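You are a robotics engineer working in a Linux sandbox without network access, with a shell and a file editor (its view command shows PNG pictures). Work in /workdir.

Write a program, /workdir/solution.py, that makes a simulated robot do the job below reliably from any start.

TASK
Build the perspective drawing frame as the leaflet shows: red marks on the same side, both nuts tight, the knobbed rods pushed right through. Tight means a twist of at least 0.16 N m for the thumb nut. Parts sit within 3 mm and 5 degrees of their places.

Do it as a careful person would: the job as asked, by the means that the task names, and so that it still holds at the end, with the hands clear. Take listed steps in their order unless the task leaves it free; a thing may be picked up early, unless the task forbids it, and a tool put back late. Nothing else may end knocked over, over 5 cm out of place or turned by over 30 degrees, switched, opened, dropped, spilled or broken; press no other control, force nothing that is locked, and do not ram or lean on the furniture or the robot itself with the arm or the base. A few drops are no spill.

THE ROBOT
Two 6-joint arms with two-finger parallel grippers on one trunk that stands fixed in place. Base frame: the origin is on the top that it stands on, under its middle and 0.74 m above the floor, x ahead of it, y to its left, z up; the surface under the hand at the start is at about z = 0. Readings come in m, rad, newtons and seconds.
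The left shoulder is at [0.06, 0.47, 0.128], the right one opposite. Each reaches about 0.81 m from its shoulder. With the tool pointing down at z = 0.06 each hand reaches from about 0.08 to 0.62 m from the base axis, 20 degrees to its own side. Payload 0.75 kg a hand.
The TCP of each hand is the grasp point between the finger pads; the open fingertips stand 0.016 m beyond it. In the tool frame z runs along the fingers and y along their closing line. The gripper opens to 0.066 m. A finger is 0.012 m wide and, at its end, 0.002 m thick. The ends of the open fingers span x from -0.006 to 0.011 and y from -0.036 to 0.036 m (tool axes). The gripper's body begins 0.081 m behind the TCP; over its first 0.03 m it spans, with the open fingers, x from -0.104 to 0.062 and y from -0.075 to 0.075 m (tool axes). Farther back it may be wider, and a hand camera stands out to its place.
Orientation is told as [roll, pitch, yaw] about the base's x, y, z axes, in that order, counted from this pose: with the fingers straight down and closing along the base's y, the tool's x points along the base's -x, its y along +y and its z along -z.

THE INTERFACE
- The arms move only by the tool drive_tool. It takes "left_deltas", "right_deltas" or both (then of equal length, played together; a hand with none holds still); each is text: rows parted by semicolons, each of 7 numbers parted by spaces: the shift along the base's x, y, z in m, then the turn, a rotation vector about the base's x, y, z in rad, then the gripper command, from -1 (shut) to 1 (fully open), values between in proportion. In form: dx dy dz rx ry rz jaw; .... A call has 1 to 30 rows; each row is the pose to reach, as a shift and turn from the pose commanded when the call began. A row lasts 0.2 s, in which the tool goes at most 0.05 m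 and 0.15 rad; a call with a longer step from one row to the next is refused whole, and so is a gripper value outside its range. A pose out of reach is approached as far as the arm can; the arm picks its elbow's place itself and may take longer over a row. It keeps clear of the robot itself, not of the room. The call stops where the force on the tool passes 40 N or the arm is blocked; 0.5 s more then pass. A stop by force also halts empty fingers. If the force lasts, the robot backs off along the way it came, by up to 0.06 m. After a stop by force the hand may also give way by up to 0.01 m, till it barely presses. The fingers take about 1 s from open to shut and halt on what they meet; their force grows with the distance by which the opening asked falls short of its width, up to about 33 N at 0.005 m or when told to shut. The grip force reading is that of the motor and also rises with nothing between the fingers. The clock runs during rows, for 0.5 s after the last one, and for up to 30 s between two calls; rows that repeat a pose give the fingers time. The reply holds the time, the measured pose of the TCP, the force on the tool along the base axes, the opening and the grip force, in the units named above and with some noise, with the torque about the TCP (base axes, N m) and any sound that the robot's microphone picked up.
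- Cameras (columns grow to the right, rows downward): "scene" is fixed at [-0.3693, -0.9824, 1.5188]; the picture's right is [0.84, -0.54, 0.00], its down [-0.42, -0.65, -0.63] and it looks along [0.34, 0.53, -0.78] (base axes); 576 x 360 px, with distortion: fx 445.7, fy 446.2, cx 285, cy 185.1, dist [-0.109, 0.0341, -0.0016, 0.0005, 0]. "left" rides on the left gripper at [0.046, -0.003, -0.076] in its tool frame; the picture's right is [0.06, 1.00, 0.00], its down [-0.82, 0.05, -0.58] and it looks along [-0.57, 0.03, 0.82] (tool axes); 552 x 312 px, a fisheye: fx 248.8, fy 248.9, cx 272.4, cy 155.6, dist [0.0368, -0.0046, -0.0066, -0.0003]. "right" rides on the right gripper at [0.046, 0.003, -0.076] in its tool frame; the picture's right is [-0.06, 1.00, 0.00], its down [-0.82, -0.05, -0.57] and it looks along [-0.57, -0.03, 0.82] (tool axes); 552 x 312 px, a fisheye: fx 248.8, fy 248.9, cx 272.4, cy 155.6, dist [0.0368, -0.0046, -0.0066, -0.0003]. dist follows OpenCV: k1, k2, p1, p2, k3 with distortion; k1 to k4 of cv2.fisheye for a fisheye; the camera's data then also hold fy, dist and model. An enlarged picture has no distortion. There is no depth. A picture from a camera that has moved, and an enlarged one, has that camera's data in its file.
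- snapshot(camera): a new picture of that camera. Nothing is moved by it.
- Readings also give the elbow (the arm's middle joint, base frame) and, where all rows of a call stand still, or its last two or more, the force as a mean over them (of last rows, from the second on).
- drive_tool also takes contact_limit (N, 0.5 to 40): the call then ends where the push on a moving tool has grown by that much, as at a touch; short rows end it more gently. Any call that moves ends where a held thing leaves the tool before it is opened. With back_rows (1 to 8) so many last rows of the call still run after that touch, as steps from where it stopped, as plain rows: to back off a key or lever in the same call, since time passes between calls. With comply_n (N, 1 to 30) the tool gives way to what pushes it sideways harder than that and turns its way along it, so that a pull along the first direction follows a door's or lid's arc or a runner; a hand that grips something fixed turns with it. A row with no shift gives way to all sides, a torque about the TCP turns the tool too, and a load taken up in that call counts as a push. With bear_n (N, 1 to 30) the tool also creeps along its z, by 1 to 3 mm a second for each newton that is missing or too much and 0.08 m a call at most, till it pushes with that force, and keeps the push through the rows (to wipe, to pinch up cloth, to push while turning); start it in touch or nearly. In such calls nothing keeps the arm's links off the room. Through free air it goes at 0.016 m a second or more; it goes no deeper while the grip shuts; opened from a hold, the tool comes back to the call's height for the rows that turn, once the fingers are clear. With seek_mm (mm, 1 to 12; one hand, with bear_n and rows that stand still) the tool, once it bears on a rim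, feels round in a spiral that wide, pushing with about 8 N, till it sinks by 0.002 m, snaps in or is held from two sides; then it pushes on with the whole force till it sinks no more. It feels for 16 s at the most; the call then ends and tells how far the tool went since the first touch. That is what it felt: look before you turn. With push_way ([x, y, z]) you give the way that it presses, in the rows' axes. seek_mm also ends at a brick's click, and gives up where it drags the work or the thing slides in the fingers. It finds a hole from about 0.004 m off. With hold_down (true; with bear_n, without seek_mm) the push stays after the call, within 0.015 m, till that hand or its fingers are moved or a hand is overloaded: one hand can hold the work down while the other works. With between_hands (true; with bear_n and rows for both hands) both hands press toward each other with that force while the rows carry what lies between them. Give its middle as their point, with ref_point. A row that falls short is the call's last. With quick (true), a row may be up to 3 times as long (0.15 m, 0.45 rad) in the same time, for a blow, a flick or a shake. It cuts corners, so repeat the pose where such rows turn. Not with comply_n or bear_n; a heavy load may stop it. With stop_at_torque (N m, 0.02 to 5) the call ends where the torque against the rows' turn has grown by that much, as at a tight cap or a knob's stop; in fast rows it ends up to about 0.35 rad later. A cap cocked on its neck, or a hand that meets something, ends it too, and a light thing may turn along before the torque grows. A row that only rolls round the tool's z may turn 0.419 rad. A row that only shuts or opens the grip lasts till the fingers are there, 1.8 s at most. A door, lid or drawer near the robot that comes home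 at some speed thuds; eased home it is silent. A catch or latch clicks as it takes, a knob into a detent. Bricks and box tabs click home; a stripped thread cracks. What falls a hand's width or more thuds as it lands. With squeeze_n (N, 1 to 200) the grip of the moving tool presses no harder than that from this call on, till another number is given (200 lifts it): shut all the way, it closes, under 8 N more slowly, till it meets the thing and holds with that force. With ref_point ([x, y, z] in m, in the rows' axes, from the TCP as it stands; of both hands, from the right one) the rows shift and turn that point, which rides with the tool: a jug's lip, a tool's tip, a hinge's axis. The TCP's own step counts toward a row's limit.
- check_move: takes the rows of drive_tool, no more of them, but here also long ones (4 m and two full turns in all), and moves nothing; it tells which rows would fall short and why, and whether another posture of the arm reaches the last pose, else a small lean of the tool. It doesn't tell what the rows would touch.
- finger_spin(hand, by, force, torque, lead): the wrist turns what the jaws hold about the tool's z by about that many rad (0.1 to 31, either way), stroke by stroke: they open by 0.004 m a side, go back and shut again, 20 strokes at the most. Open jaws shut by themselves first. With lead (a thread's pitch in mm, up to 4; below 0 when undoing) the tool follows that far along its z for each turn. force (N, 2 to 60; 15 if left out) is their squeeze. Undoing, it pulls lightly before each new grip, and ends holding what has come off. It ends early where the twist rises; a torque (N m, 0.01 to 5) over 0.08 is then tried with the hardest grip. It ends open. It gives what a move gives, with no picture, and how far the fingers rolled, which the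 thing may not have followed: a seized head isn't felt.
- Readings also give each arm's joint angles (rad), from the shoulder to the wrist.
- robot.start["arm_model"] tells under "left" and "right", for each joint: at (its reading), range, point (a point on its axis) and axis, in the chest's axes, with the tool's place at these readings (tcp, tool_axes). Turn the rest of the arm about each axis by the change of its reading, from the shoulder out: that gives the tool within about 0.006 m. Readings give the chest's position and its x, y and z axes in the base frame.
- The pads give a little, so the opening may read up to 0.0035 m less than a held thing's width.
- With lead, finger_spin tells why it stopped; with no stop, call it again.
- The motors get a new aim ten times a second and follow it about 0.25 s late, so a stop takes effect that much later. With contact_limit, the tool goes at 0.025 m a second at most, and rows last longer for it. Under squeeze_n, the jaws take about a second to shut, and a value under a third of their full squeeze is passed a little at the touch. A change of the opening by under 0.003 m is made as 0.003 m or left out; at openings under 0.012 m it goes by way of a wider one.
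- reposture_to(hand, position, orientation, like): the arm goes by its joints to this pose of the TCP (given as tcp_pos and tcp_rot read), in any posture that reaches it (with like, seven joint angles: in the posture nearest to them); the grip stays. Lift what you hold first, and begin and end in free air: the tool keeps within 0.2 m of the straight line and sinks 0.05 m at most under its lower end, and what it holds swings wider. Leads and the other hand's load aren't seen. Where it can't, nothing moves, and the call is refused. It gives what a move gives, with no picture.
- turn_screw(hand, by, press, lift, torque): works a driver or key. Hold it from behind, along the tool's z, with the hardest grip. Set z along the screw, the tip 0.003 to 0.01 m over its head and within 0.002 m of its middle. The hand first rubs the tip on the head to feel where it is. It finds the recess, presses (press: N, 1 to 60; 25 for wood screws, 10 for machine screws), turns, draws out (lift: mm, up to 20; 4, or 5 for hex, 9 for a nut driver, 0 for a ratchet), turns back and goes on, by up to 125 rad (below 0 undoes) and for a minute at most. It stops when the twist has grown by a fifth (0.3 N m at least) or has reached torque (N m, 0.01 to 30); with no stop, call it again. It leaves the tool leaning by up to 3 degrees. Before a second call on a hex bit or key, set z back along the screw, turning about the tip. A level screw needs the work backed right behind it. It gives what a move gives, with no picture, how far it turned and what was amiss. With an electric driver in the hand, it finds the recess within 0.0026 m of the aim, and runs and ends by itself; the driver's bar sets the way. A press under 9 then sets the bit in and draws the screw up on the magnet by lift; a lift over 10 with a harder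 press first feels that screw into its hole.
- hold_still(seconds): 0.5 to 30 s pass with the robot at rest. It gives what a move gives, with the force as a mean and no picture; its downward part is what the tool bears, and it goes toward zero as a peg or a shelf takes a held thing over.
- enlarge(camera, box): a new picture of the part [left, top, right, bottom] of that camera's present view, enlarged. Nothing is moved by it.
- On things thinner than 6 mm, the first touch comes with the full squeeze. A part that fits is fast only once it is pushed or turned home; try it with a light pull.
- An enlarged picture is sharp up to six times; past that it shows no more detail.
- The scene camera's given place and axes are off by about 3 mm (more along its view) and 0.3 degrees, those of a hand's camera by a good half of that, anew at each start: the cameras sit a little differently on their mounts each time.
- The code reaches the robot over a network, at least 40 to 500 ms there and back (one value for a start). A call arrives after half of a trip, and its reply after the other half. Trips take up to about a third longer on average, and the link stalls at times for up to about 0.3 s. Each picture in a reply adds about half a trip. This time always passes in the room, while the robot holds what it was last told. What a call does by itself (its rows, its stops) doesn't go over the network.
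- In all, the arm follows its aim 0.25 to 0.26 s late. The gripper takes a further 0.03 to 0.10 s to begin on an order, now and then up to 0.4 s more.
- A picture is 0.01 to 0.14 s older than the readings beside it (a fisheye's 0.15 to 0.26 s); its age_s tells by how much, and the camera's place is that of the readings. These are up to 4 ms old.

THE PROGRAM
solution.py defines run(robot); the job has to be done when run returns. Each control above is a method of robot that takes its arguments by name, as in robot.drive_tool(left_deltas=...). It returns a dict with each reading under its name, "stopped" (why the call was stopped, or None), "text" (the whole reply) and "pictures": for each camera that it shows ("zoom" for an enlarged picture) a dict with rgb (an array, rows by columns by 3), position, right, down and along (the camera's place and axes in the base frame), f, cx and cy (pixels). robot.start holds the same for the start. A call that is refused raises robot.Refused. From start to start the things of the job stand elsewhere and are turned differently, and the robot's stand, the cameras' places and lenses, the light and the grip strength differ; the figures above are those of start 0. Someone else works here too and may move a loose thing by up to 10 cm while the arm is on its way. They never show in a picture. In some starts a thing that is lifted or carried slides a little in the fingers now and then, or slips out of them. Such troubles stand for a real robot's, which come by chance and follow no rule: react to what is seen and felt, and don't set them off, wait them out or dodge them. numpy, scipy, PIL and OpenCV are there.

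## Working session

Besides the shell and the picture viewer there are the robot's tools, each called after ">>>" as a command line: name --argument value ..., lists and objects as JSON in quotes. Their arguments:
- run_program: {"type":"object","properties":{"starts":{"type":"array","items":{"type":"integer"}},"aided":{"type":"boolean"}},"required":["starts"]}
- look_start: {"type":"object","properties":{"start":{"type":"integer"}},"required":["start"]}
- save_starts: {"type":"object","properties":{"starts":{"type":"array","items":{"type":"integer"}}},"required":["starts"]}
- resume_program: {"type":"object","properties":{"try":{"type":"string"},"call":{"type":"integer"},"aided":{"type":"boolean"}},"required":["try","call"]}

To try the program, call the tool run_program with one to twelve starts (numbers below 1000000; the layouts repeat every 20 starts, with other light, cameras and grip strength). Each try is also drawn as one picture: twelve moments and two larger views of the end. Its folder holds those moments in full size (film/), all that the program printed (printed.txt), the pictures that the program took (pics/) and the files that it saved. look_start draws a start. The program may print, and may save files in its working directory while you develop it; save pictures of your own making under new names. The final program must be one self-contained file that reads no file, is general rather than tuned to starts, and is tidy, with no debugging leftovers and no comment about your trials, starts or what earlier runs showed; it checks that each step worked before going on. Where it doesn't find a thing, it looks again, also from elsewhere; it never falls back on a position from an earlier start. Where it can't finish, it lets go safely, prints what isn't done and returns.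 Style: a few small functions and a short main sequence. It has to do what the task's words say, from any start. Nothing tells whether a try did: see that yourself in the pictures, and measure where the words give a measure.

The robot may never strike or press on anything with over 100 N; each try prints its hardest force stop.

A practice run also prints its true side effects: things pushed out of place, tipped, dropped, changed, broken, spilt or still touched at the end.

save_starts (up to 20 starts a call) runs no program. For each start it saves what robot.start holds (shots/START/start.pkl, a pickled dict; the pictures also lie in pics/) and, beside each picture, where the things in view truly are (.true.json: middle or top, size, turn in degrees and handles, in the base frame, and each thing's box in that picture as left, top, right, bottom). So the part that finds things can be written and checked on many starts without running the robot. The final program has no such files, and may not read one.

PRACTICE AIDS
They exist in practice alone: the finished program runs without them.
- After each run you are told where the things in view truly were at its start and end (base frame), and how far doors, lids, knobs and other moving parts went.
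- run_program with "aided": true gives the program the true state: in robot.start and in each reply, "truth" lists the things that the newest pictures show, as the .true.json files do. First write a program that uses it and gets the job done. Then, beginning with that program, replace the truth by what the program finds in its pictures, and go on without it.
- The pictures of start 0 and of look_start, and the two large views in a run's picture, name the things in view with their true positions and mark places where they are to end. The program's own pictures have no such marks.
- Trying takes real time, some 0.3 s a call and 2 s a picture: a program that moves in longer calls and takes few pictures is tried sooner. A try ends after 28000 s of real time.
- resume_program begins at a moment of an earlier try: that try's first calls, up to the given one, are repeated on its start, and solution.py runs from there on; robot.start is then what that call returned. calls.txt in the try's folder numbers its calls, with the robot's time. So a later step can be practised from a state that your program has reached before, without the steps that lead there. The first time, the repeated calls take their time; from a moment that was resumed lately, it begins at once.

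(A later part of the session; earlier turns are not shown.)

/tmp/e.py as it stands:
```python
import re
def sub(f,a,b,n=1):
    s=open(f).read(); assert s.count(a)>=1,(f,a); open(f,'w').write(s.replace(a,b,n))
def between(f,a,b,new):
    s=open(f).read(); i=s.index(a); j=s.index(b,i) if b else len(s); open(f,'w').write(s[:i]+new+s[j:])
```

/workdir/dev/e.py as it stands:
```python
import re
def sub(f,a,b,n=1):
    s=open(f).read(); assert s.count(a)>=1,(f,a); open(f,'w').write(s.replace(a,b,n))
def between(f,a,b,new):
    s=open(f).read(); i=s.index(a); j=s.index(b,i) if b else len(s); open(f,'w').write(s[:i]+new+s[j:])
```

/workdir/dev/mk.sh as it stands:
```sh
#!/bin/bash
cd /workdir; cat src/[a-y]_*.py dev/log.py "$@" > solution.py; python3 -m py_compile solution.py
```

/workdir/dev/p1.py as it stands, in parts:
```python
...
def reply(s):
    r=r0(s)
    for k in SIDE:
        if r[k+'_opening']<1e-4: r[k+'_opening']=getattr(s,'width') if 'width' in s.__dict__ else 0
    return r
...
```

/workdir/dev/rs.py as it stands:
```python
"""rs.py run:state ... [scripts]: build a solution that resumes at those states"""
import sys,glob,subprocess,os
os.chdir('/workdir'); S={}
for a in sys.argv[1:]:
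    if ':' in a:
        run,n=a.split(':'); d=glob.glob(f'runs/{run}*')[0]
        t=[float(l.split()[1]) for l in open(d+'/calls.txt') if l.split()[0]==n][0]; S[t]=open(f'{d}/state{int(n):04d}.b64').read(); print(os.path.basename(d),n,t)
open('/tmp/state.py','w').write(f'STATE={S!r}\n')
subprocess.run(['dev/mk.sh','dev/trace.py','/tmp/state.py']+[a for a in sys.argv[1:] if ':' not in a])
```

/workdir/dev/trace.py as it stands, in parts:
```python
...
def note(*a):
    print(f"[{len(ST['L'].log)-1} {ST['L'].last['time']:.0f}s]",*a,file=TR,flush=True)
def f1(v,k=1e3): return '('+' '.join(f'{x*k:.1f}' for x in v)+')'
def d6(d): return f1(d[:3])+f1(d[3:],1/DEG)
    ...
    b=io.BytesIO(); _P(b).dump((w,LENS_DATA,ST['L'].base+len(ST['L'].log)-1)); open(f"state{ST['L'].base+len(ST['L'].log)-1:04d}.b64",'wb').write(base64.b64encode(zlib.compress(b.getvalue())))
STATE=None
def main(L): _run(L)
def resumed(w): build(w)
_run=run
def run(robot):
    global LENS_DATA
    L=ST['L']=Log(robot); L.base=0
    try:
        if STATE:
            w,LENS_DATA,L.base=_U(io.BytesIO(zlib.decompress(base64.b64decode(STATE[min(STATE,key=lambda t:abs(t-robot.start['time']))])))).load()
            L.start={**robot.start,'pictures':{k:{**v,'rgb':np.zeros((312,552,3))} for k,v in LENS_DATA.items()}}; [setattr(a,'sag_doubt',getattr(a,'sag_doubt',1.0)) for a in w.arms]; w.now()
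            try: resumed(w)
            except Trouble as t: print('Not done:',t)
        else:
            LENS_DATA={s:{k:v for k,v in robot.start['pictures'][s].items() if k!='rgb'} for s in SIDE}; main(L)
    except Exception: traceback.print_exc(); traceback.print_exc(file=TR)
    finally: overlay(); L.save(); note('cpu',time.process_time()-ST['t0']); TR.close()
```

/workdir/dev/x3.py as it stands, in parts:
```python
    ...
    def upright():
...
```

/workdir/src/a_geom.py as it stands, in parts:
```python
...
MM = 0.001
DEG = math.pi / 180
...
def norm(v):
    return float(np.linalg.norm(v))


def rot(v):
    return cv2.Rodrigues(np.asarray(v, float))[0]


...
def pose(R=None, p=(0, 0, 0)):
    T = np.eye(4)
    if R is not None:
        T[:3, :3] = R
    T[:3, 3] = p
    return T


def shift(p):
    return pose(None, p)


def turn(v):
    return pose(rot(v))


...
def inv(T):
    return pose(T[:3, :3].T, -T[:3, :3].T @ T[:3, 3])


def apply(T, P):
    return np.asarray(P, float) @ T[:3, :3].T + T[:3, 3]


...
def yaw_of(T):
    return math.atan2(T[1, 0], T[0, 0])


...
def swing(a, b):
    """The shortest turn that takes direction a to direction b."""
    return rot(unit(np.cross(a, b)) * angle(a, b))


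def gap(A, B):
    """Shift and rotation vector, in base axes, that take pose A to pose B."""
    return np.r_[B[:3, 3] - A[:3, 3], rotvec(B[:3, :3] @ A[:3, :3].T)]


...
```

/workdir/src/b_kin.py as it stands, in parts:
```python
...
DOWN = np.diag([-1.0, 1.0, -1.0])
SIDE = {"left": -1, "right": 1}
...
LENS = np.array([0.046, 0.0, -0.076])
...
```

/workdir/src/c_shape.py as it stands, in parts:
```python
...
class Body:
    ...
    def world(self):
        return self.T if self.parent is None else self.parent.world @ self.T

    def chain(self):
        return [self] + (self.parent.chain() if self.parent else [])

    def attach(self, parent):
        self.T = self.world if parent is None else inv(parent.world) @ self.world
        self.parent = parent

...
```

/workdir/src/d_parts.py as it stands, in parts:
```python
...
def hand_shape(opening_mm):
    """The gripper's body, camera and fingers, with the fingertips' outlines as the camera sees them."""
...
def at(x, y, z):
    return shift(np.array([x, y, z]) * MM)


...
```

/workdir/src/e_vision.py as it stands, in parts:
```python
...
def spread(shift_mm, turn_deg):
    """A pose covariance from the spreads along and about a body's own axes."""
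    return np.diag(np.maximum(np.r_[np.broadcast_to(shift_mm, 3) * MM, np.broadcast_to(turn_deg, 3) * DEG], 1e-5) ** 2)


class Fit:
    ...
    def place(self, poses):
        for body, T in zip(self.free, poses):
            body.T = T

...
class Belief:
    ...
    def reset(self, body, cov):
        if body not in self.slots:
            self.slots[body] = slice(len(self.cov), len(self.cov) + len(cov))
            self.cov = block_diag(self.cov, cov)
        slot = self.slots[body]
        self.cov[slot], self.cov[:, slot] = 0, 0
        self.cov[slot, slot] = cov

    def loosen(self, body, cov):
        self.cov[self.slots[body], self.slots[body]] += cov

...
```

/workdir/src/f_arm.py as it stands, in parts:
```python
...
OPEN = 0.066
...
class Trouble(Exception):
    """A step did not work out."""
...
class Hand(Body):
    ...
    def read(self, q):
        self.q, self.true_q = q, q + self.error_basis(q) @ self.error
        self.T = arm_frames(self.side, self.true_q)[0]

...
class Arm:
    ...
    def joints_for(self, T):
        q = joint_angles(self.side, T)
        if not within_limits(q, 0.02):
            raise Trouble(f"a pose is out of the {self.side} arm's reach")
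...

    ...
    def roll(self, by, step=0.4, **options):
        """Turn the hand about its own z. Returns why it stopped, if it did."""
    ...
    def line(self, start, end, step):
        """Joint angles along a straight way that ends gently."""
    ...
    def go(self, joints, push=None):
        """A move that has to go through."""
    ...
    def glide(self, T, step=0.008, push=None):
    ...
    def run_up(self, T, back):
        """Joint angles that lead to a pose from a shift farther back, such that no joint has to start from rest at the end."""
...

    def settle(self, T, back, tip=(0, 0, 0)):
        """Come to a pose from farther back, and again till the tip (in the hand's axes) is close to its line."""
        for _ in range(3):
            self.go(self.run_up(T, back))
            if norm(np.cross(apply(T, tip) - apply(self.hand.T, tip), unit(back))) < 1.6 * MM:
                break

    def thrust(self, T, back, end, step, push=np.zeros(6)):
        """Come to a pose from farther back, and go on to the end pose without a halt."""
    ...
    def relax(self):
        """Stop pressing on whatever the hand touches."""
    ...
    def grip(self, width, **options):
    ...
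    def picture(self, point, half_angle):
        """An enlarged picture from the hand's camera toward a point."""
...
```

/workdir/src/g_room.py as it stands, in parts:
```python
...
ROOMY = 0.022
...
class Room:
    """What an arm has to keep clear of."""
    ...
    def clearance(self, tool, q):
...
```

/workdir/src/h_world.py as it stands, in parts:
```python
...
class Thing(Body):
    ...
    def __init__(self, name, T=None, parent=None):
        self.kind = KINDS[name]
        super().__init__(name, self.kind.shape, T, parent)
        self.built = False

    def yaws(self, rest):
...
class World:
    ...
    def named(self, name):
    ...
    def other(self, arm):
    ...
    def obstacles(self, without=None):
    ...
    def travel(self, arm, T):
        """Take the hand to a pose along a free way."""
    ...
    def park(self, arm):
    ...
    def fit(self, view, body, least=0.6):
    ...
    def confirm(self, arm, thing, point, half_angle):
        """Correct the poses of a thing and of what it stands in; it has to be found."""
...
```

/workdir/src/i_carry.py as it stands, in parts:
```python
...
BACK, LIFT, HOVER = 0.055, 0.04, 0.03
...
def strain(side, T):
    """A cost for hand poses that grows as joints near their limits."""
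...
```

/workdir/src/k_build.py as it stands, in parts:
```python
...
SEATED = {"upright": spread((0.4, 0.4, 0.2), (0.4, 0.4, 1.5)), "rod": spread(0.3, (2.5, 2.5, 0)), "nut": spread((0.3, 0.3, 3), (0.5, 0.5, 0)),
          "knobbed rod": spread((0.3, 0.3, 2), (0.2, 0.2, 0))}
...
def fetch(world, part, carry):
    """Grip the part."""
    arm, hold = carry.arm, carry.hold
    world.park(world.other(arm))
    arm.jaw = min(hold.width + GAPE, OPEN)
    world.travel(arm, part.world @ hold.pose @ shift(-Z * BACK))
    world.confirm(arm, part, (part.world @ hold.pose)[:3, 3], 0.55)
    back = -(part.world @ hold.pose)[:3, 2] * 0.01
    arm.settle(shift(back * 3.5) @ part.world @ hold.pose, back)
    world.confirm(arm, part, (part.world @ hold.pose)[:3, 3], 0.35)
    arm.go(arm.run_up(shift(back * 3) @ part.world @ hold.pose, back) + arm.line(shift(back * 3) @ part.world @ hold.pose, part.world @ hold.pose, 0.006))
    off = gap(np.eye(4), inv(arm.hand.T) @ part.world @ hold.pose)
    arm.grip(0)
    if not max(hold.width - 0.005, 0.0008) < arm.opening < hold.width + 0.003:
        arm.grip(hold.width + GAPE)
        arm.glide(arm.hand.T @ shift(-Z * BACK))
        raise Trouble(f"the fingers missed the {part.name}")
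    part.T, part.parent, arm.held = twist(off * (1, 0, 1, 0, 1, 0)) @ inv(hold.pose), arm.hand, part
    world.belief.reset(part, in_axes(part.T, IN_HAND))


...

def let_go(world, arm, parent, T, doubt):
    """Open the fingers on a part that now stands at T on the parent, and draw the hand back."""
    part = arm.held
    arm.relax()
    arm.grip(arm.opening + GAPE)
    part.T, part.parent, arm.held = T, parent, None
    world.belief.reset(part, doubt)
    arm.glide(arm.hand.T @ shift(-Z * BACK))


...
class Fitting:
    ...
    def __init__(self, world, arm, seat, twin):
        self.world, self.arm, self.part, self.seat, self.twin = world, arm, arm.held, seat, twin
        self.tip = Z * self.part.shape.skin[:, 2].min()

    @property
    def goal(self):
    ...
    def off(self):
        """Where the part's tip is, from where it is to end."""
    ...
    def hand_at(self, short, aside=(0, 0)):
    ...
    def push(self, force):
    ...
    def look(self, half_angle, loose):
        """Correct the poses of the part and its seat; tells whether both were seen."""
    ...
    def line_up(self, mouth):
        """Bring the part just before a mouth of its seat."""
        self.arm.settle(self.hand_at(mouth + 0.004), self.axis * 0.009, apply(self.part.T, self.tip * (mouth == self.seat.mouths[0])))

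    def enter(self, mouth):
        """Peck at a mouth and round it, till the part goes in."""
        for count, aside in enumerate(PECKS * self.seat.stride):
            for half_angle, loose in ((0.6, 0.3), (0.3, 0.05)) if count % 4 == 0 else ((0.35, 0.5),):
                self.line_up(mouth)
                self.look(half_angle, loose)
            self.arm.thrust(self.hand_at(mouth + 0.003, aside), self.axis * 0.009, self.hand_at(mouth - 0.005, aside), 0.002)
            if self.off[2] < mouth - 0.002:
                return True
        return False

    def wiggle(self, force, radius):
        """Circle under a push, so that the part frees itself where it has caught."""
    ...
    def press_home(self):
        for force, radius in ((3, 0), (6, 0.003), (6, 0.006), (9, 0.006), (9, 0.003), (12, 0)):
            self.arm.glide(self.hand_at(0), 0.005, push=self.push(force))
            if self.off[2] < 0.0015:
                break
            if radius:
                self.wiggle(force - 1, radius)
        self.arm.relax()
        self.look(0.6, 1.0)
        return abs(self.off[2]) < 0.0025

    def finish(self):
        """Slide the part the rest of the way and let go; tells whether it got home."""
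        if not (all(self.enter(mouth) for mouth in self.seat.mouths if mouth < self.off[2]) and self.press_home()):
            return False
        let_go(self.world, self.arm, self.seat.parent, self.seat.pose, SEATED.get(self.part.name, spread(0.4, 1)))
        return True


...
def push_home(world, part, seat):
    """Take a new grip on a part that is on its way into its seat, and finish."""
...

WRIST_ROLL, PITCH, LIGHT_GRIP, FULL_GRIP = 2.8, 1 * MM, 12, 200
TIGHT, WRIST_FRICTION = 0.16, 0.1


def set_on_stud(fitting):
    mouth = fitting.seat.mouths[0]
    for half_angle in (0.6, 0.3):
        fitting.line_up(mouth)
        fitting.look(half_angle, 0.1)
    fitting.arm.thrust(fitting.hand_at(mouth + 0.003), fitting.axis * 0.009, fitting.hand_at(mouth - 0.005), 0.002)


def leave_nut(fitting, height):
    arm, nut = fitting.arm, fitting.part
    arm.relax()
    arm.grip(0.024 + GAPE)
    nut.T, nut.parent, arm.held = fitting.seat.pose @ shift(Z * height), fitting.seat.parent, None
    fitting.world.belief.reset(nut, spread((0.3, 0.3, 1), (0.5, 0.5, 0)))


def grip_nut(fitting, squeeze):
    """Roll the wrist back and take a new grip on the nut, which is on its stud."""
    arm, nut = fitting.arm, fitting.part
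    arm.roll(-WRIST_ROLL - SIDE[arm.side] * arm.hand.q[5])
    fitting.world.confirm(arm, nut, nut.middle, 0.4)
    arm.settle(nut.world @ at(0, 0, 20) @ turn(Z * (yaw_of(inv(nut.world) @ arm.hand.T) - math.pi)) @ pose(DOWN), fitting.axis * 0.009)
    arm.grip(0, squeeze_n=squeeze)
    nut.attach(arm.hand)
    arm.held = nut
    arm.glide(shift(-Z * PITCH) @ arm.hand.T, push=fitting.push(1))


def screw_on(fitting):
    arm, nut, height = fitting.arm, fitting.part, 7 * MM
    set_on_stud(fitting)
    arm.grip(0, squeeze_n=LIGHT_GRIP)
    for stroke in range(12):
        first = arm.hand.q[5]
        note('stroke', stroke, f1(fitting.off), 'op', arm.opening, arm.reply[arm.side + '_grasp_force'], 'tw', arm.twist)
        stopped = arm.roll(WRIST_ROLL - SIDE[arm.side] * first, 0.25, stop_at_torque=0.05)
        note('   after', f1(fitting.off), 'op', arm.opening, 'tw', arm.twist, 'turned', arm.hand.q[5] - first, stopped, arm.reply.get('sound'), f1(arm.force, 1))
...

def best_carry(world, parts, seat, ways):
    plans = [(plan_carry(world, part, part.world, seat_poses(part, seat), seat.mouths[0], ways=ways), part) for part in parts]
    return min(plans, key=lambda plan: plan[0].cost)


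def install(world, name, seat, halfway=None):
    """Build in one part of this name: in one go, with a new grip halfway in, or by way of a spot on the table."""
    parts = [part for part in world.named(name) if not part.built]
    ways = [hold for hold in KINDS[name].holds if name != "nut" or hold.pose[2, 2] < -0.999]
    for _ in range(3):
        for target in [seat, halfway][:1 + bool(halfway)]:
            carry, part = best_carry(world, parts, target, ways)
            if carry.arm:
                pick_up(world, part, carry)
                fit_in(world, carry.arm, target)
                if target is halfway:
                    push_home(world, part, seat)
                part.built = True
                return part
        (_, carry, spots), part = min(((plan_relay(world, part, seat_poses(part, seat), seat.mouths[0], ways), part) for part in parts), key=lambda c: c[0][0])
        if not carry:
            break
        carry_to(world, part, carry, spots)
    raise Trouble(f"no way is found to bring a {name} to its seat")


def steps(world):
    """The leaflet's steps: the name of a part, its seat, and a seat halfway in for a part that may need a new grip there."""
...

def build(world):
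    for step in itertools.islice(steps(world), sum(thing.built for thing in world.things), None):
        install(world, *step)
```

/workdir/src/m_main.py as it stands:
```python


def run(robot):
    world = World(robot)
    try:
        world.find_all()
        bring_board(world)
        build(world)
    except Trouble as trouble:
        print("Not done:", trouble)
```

View /workdir/v/a.png

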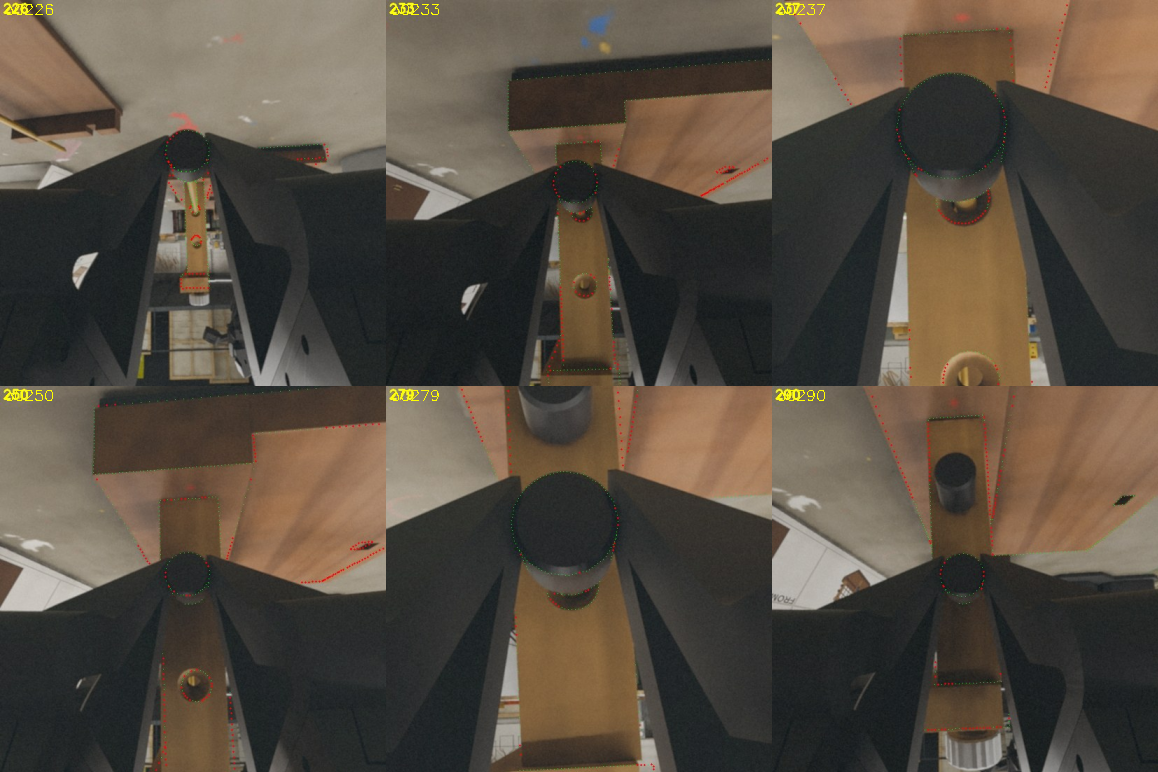

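```bash
cd /workdir; python3 - <<'E'
exec(open('/workdir/dev/e.py').read())
f='src/k_build.py'
sub('src/f_arm.py','''    def settle(self, T, back, tip=(0, 0, 0)):
        """Come to a pose from farther back, and again till the tip (in the hand's axes) is close to its line."""
        for _ in range(3):
            self.go(self.run_up(T, back))''','''    def settle(self, T, back, tip=(0, 0, 0), push=None):
        """Come to a pose from farther back, and again till the tip (in the hand's axes) is close to its line."""
        for _ in range(3):
            self.go(self.run_up(T, back), push)''')
sub(f,'''        self.arm.settle(self.hand_at(mouth + 0.004), self.axis * 0.009, apply(self.part.T, self.tip * (mouth == self.seat.mouths[0])))''',
'''        if mouth == self.seat.mouths[0]:
            self.arm.settle(self.hand_at(mouth + 0.004), self.axis * 0.009, apply(self.part.T, self.tip))
        else:
            self.arm.settle(self.hand_at(mouth + 0.008), self.axis * 0.009, push=self.push(0))''')
sub(f,'''            self.arm.thrust(self.hand_at(mouth + 0.003, aside), self.axis * 0.009, self.hand_at(mouth - 0.005, aside), 0.002)
            if self.off[2] < mouth - 0.002:''','''            start, end = self.hand_at(mouth + 2 * self.slack, aside), self.hand_at(mouth - 0.0035 - self.slack, aside)
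            self.arm.thrust(start, self.axis * 0.009, end, 0.002)
            if self.off[2] < mouth - 0.0005 - self.slack:''')
sub(f,'''        self.tip = Z * self.part.shape.skin[:, 2].min()
''','''        self.tip = Z * self.part.shape.skin[:, 2].min()
        self.slack = 3.5 * MM if self.part.name == "knobbed rod" else 1.5 * MM
''')
sub(f,'''            if self.off[2] < 0.0015:
                break
            if radius:
                self.wiggle(force - 1, radius)
        self.arm.relax()
        self.look(0.6, 1.0)
        return abs(self.off[2]) < 0.0025
''','''            if self.off[2] > self.slack and radius:
                self.look(0.6, 1.0)
            if self.off[2] < self.slack:
                break
            if radius:
                self.wiggle(force - 1, radius)
        self.arm.relax()
        self.look(0.6, 1.0)
        return abs(self.off[2]) < self.slack + 0.001
''')
sub(f,'''        let_go(self.world, self.arm, self.seat.parent, self.seat.pose, SEATED.get(self.part.name, spread(0.4, 1)))
''','''        let_go(self.world, self.arm, self.seat.parent, self.seat.pose, SEATED.get(self.part.name, spread(0.4, 1)))
        note('SEATED', self.part.name, self.world.look(self.arm, apply(self.goal, Z * self.seat.mouths[0] + self.tip), 0.6, self.part.chain()[::-1]), d6(gap(self.seat.pose, self.part.T)))
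''')
between(f,'WRIST_ROLL, PITCH','def best_carry','''WRIST_ROLL, PITCH, LIGHT_GRIP, FULL_GRIP = 2.8, 1 * MM, 12, 200
TIGHT, WRIST_FRICTION = 0.16, 0.12


def set_on_stud(fitting):
    mouth = fitting.seat.mouths[0]
    for half_angle in (0.6, 0.3):
        fitting.line_up(mouth)
        fitting.look(half_angle, 0.1)
    fitting.arm.thrust(fitting.hand_at(mouth + 0.003), fitting.axis * 0.009, fitting.hand_at(mouth - 0.005), 0.002)
    fitting.arm.grip(0, squeeze_n=LIGHT_GRIP)


def leave_nut(fitting, height):
    """Let go of the nut, which stands this high over its seat."""
    T, doubt = fitting.seat.pose @ shift(Z * height), spread((0.3, 0.3, 1), (0.5, 0.5, 0))
    let_go(fitting.world, fitting.arm, fitting.seat.parent, T, doubt, 0.02)


def grip_nut(fitting, squeeze):
    """Roll the wrist back and take a new grip on the nut, which is on its stud."""
    arm, nut = fitting.arm, fitting.part
    arm.roll(-WRIST_ROLL - SIDE[arm.side] * arm.hand.q[5])
    fitting.world.confirm(arm, nut, nut.middle, 0.4)
    heading = turn(Z * (yaw_of(inv(nut.world) @ arm.hand.T) - math.pi))
    arm.settle(nut.world @ at(0, 0, 20) @ heading @ pose(DOWN), fitting.axis * 0.012)
    arm.grip(0, squeeze_n=squeeze)
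    nut.attach(arm.hand)
    arm.held = nut
    arm.glide(shift(-Z * PITCH) @ arm.hand.T, push=fitting.push(1))


def tighten(arm):
    """Turn on in small steps; tells whether the nut took the twist that makes it tight."""
    felt = []
    while len(felt) < 28 and sum(felt) < TIGHT_STEPS and not arm.roll(0.035):
        felt.append(arm.twist > TIGHT + WRIST_FRICTION)
        note('      tw %.2f' % arm.twist, 'q6 %.1f' % (arm.hand.q[5] / DEG), arm.reply.get('sound'), arm.opening)
    return sum(felt) >= 3


TIGHT_STEPS = 6


def screw_on(fitting):
    """Set the held nut on its stud, run it down with a light grip and tighten it with the full one."""
    arm, height = fitting.arm, 6.8 * MM
    set_on_stud(fitting)
    for _ in range(12):
        first = arm.hand.q[5]
        seated = arm.roll(WRIST_ROLL - SIDE[arm.side] * first, 0.25, stop_at_torque=0.05)
        height = max(height - abs(arm.hand.q[5] - first) / (2 * math.pi) * PITCH, 0)
        note('   stroke', f1(fitting.off), 'op', arm.opening, 'tw %.2f' % arm.twist, 'height %.1f' % (height * 1e3), seated)
        leave_nut(fitting, height)
        if seated:
            grip_nut(fitting, FULL_GRIP)
            tight = tighten(arm)
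            leave_nut(fitting, height * (not tight))
            if tight:
                arm.glide(arm.hand.T @ shift(-Z * 0.035))
                return True
        grip_nut(fitting, LIGHT_GRIP)
    leave_nut(fitting, height)
    return False


''')
sub(f,'def let_go(world, arm, parent, T, doubt):','def let_go(world, arm, parent, T, doubt, back=BACK):')
sub(f,'''    world.belief.reset(part, doubt)
    arm.glide(arm.hand.T @ shift(-Z * BACK))''','''    world.belief.reset(part, doubt)
    arm.glide(arm.hand.T @ shift(-Z * back))''')
sub(f,'''    arm.grip(0)
    if not max(''','''    arm.grip(0, squeeze_n=FULL_GRIP)
    if not max(''')
sub(f,'part.built = True','part.seat = seat')
sub('src/h_world.py','''        self.built = False
''','''        self.seat = None

    @property
    def built(self):
        return self.seat is not None
''')
open('src/l_check.py','w').write('''

# ---------------------------------------------------------------- checking the work

SIGHT_LINE = rot(-Y * 18 * DEG) @ Z
ASTRAY = {"upright": spread((0.2, 0.2, 0.3), (1, 0.2, 1)), "rail": spread((0.3, 2, 0.2), (1, 0, 0.3)),
          "nut": spread((0.2, 0.2, 1), 0), "knobbed rod": spread((0.2, 1, 3), (0.2, 0, 0)), "rod": spread(0.2, (1, 1, 0)),
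          "post": spread((0.2, 0.2, 2), 0.5), "peep sight": spread((0.2, 0.2, 2), 1)}
INSPECTION = (((95, 65, 115), (0.5, -0.55, 0.65)), ((-80, 65, 115), (-0.5, -0.55, 0.65)), ((0, -75, 55), (0.6, 0.2, 0.75)))
TOLERANCE = 1.8 * MM


def vantage(world, point, sides, distance):
    """An arm and a pose of its hand from which the camera sees the point from one of these sides."""
    turns = [(side, swing(SIGHT_LINE, -side) @ rot(SIGHT_LINE * a)) for side in map(unit, sides) for a in np.arange(24) * 15 * DEG]
    poses = np.array([pose(R, point + side * distance - R @ LENS) for side, R in turns])
    options = [(cost, arm, T) for arm in world.arms for cost, T in zip(strain(arm.side, poses), poses) if cost < np.inf]
    for _, arm, T in sorted(options, key=lambda option: option[0]):
        if Room(arm.side, world.obstacles()).clearance(hand_shape(66), arm.joints_for(T)) >= ROOMY:
            return arm, T
    raise Trouble("no place is found to look from")


def look_from(world, point, sides, distance=0.2):
    """A picture of the point from one of these sides."""
    arm, T = vantage(world, point, sides, distance)
    world.park(world.other(arm))
    arm.jaw = OPEN
    world.travel(arm, T)
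    return arm.picture(point, 0.6)


def stray(part):
    """How far a part that is built in stands from its place."""
    middle = part.shape.skin.mean(0)
    return norm(apply(part.T, middle) - apply(part.seat.pose, middle))


def inspect(world):
    """Look the frame over; gives the parts that are off their places."""
    board, parts = world.named("board")[0], [thing for thing in world.things if thing.built]
    for part in parts:
        world.belief.loosen(part, ASTRAY[part.name])
    for point, (x, y, z) in INSPECTION:
        sides = [board.T[:3, :3] @ side for side in ((x, y, z), (x, -y, z))]
        view = look_from(world, apply(board.T, np.multiply(point, MM)), sides)
        world.belief.loosen(board, spread((1, 1, 0), (0, 0, 0.4)))
        for thing in [board] + parts:
            world.fit(view, thing)
    note('INSPECT', *[f'{p.name[:3]}{f1(apply(p.T, p.shape.skin.mean(0)) - apply(p.seat.pose, p.shape.skin.mean(0)))}' for p in parts])
    return [part for part in parts if part.name in ("knobbed rod", "post", "peep sight", "rail") and stray(part) > TOLERANCE]


def true_up(world):
    """Press home what has shifted since it was built in; the rail comes last, as it sets the frame upright."""
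    for _ in range(4):
        strays = inspect(world)
        if not strays:
            return
        for part in sorted(strays, key=lambda part: part.name == "rail"):
            push_home(world, part, part.seat)
    raise Trouble("not in place: " + ", ".join(part.name for part in strays))
''')
sub('src/m_main.py','''        build(world)
''','''        build(world)
        true_up(world)
        for arm in world.arms:
            world.park(arm)
''')
sub('dev/trace.py',"def resumed(w): build(w)","def resumed(w): build(w); true_up(w); [w.park(a) for a in w.arms]")
sub('dev/trace.py',"[setattr(a,'sag_doubt',getattr(a,'sag_doubt',1.0)) for a in w.arms];","[setattr(t,'seat',t.__dict__.get('seat')) for t in w.things]; old_state(w);")
sub('dev/trace.py',"STATE=None\n","""STATE=None
def old_state(w):
    for step in itertools.islice(steps(w),sum(t.__dict__.get('built',0) for t in w.things)):
        min((t for t in w.named(step[0]) if t.__dict__.get('built')),key=lambda t:norm(t.T[:3,3]-step[1].pose[:3,3])).seat=step[1]
""")
E
echo 'TIGHT_STEPS=25' > /tmp/x.py; python3 dev/rs.py 017_start11:186 /tmp/x.py
```

```text
017_start11 186 418.6
```

>>> resume_program --try "017_start11" --call 186 --aided true

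```text
start 11: the program ran to its end; ended at 419 s after 0 calls; force stops 0; side effects: none; picture: runs/023_start11/film.png
truly, at the start (base frame, m): weighted base board middle [0.238, 0.032, 0.019], turned -104.0 degrees; drilled upright middle [0.316, 0.365, 0.09], turned -89.0 degrees; drilled upright middle [0.318, 0.3, 0.09], turned -89.0 degrees; plain grid rod middle [0.244, 0.366, 0.085], turned -89.0 degrees; plain grid rod middle [0.245, 0.321, 0.085], turned -89.0 degrees; plain grid rod middle [0.246, 0.276, 0.085], turned -89.0 degrees; sight post middle [0.245, 0.43, 0.031], turned 161.0 degrees; peep sight middle [0.249, 0.228, 0.043], turned -89.0 degrees; knobbed grid rod middle [0.339, -0.29, 0.02], turned -179.0 degrees; knobbed grid rod middle [0.389, -0.289, 0.02], turned -179.0 degrees; head rail middle [0.189, -0.325, 0.008], turned 104.0 degrees; thumb nut middle [0.418, -0.053, 0.009], turned 118.0 degrees; thumb nut middle [0.469, -0.167, 0.009], turned -167.0 degrees; drilled stand middle [0.283, 0.294, 0.015], turned -89.0 degrees; leaflet middle [0.56, 0.119, 0.133], turned -91.0 degrees; notched rest middle [0.364, -0.286, 0.012], turned -88.0 degrees
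truly, at the end (base frame, m): weighted base board middle [0.215, 0.038, 0.019], turned -94.0 degrees; drilled upright middle [0.274, -0.057, 0.097], turned -94.0 degrees; drilled upright middle [0.286, 0.124, 0.097], turned -95.0 degrees; plain grid rod middle [0.287, -0.008, 0.092], turned 152.0 degrees; plain grid rod middle [0.289, 0.032, 0.092], turned 18.0 degrees; plain grid rod middle [0.292, 0.072, 0.092], turned -97.0 degrees; sight post middle [0.245, 0.43, 0.031], turned 161.0 degrees; peep sight middle [0.249, 0.228, 0.043], turned -88.0 degrees; knobbed grid rod middle [0.339, -0.29, 0.02], turned -179.0 degrees; knobbed grid rod middle [0.389, -0.289, 0.02], turned -179.0 degrees; head rail middle [0.283, 0.032, 0.165], turned -94.0 degrees; thumb nut middle [0.418, -0.053, 0.009], turned 118.0 degrees; thumb nut middle [0.469, -0.167, 0.009], turned -167.0 degrees; drilled stand middle [0.282, 0.294, 0.015], turned -88.0 degrees; leaflet middle [0.56, 0.119, 0.133], turned -91.0 degrees; notched rest middle [0.364, -0.286, 0.012], turned -88.0 degrees
Traceback (most recent call last):
  File "solution.py", line 2003, in run
    L.start={**robot.start,'pictures':{k:{**v,'rgb':np.zeros((312,552,3))} for k,v in LENS_DATA.items()}}; [setattr(t,'seat',t.__dict__.get('seat')) for t in w.things]; old_state(w); w.now()
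                                                                                                                                                                                       ~~~~~^^
  File "solution.py", line 1197, in now
    arm.update(arm.reply)
    ~~~~~~~~~~^^^^^^^^^^^
  File "solution.py", line 901, in update
    self.sag_doubt += 10 * travel
    ^^^^^^^^^^^^^^
AttributeError: 'Arm' object has no attribute 'sag_doubt'
```

```bash
cd /workdir; grep -v "fit@\|   [lr] n" runs/023_start11/trace.txt | cut -c1-260 | grep -v "look ->\|line_up\|tip swung" | awk '/ tw [0-9.-]* q6/{printf "%s/%s%s ",$4,$6,($7=="None"?"":$7); next}{print}'
```

```text
Traceback (most recent call last):
  File "solution.py", line 2003, in run
    L.start={**robot.start,'pictures':{k:{**v,'rgb':np.zeros((312,552,3))} for k,v in LENS_DATA.items()}}; [setattr(t,'seat',t.__dict__.get('seat')) for t in w.things]; old_state(w); w.now()
                                                                                                                                                                                       ~~~~~^^
  File "solution.py", line 1197, in now
    arm.update(arm.reply)
    ~~~~~~~~~~^^^^^^^^^^^
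  File "solution.py", line 901, in update
    self.sag_doubt += 10 * travel
    ^^^^^^^^^^^^^^
AttributeError: 'Arm' object has no attribute 'sag_doubt'
[0 419s] cpu 0.04349352200000001
```

```bash
cd /workdir; python3 - <<'E'
exec(open('/workdir/dev/e.py').read())
sub('dev/trace.py',"def old_state(w):\n","def old_state(w):\n    for a in w.arms: a.sag_doubt=getattr(a,'sag_doubt',1.0)\n")
E
python3 dev/rs.py 017_start11:186 /tmp/x.py
cat > dev/sum.sh <<'E'
#!/bin/bash
grep -v "fit@\|   [lr] n" /workdir/runs/$1*/trace.txt | cut -c1-${W:-260} | grep -v "look ->\|line_up\|tip swung\|install -> done\|fetch -> op" | awk '/ tw [0-9.-]* q6/{printf "%s%s ",$4,($7=="None"?"":$7); next}{print}'
E
chmod +x dev/sum.sh
```

```text
017_start11 186 418.6
```

>>> resume_program --try "017_start11" --call 186 --aided true

```text
start 11: the program ran to its end; ended at 1183 s after 350 calls; force stops 0; side effects: df cross0 is still touched; picture: runs/024_start11/film.png
truly, at the start (base frame, m): weighted base board middle [0.238, 0.032, 0.019], turned -104.0 degrees; drilled upright middle [0.316, 0.365, 0.09], turned -89.0 degrees; drilled upright middle [0.318, 0.3, 0.09], turned -89.0 degrees; plain grid rod middle [0.244, 0.366, 0.085], turned -89.0 degrees; plain grid rod middle [0.245, 0.321, 0.085], turned -89.0 degrees; plain grid rod middle [0.246, 0.276, 0.085], turned -89.0 degrees; sight post middle [0.245, 0.43, 0.031], turned 161.0 degrees; peep sight middle [0.249, 0.228, 0.043], turned -89.0 degrees; knobbed grid rod middle [0.339, -0.29, 0.02], turned -179.0 degrees; knobbed grid rod middle [0.389, -0.289, 0.02], turned -179.0 degrees; head rail middle [0.189, -0.325, 0.008], turned 104.0 degrees; thumb nut middle [0.418, -0.053, 0.009],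 turned 118.0 degrees; thumb nut middle [0.469, -0.167, 0.009], turned -167.0 degrees; drilled stand middle [0.283, 0.294, 0.015], turned -89.0 degrees; leaflet middle [0.56, 0.119, 0.133], turned -91.0 degrees; notched rest middle [0.364, -0.286, 0.012], turned -88.0 degrees
truly, at the end (base frame, m): weighted base board middle [0.215, 0.038, 0.019], turned -94.0 degrees; drilled upright middle [0.274, -0.057, 0.097], turned -96.0 degrees; drilled upright middle [0.286, 0.124, 0.097], turned -96.0 degrees; plain grid rod middle [0.287, -0.006, 0.092], turned 151.0 degrees; plain grid rod middle [0.29, 0.033, 0.092], turned 18.0 degrees; plain grid rod middle [0.293, 0.073, 0.092], turned -96.0 degrees; sight post middle [0.245, 0.43, 0.031], turned 161.0 degrees; peep sight middle [0.249, 0.228, 0.043], turned -88.0 degrees; knobbed grid rod middle [0.261, -0.216, 0.076], turned -164.0 degrees; knobbed grid rod middle [0.389, -0.289, 0.02], turned -179.0 degrees; head rail middle [0.283, 0.034, 0.165], turned -94.0 degrees; thumb nut middle [0.286, 0.124, 0.181], turned 60.0 degrees; thumb nut middle [0.274, -0.057, 0.181], turned -54.0 degrees; notched rest middle [0.364, -0.286, 0.012], turned -88.0 degrees; drilled stand middle [0.282, 0.294, 0.015], turned -88.0 degrees
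Not done: the knobbed rod does not go into its seat
```

```bash
cd /workdir; dev/sum.sh 024
```

```text
[1 419s] install ===== nut
[1 419s] fetch nut (466.7 -167.6 10.8) yaw 36.5 z (0.0 0.0 1.0) by right tilt 0 w 24 cost 2.1 cpu 2
[19 464s] peck nut (-0.3 -0.6 2.3)
[21 474s]    stroke (1.7 -0.1 5.6) op 0.0216 tw 0.06 height 5.9 None
[30 496s]    stroke (-0.3 0.1 4.6) op 0.0217 tw 0.09 height 5.0 None
[39 519s]    stroke (0.5 1.9 3.9) op 0.0217 tw 0.05 height 4.1 None
[48 540s]    stroke (0.6 1.6 3.1) op 0.0217 tw 0.08 height 3.2 None
[57 562s]    stroke (1.6 0.5 2.5) op 0.0217 tw 0.08 height 2.3 None
[66 584s]    stroke (0.4 1.8 1.4) op 0.0217 tw 0.07 height 1.5 None
[75 604s]    stroke (0.3 -0.4 0.2) op 0.0218 tw -0.16 height 0.7 stopped in row 20 (right hand): the torque grew by the amount asked; the commanded pose is now the measured one
0.22 0.25 0.23 0.29 0.28 0.29 0.31 0.33 0.36 0.34 0.46 0.43 0.41 0.48 0.47 0.44 0.45 0.41 0.43 0.40 0.34 0.36 0.13 0.24 0.08 0.04 0.05 0.14 [115 649s] install ===== nut
[115 649s] fetch nut (416.0 -54.0 10.8) yaw -1.1 z (-0.0 0.0 1.0) by right tilt 0 w 24 cost 3.6 cpu 11
[122 670s] put_down (190.0 25.4 25.0)
[129 686s] fetch nut (189.4 24.6 35.8) yaw 45.0 z (0.0 0.0 1.0) by left tilt 0 w 24 cost 2.4 cpu 13
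[147 742s] peck nut (1.0 -1.4 3.4)
[149 749s]    stroke (-0.2 -0.5 4.3) op 0.0217 tw 0.06 height 5.9 None
[158 771s]    stroke (-2.4 0.7 4.8) op 0.0217 tw 0.07 height 5.0 None
[167 790s]    stroke (-1.4 0.8 3.8) op 0.0217 tw 0.07 height 4.1 None
[176 812s]    stroke (-1.4 0.6 3.1) op 0.0217 tw 0.07 height 3.3 None
[185 833s]    stroke (-0.9 0.6 2.3) op 0.0217 tw 0.06 height 2.4 None
[194 855s]    stroke (-1.8 0.1 1.2) op 0.0217 tw 0.05 height 1.5 None
[203 876s]    stroke (-2.3 1.5 -1.6) op 0.0218 tw -0.11 height 0.8 stopped in row 20 (left hand): the torque grew by the amount asked; the commanded pose is now the measured one
0.16 0.16 0.21 0.19 0.21 0.23 0.26 0.26 0.27 0.27 0.28 0.24 0.24 0.27 0.29 0.29 0.29 0.19 0.12 0.05 0.07 0.02 0.32 0.31 0.34 0.34 [242 921s] install ===== knobbed rod
[242 921s] fetch knobbed rod (339.2 -315.0 20.8) yaw 113.7 z (0.0 -1.0 -0.0) by right tilt -45 w 15 cost 2.4 cpu 23
[258 959s] peck knobbed rod (0.4 -1.0 -0.7)
[258 959s] enter -> 212 True (0.4 -1.0 204.3)
[267 982s] peck knobbed rod (-2.6 3.7 4.4)
[272 994s] peck knobbed rod (-3.6 2.4 4.0)
[277 1006s] peck knobbed rod (-3.6 3.3 4.4)
[282 1018s] peck knobbed rod (-4.8 4.6 4.2)
[291 1038s] peck knobbed rod (-3.7 0.5 4.3)
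[296 1050s] peck knobbed rod (-2.7 2.9 4.3)
[301 1063s] peck knobbed rod (-7.0 3.2 4.4)
[306 1075s] peck knobbed rod (-3.1 4.7 4.5)
[315 1095s] peck knobbed rod (-2.8 0.9 4.6)
[320 1107s] peck knobbed rod (-7.0 4.9 4.8)
[325 1120s] peck knobbed rod (-6.2 -0.1 4.0)
[330 1132s] peck knobbed rod (-1.1 2.4 4.1)
[339 1152s] peck knobbed rod (-6.3 2.4 4.2)
[344 1164s] peck knobbed rod (-4.7 6.3 4.2)
[349 1177s] peck knobbed rod (-2.8 -0.9 4.3)
[349 1177s] enter -> 30 False (-2.8 2.3 27.3)
[350 1183s] TROUBLE in install the knobbed rod does not go into its seat
[350 1183s] cpu 29.026291872999998
```

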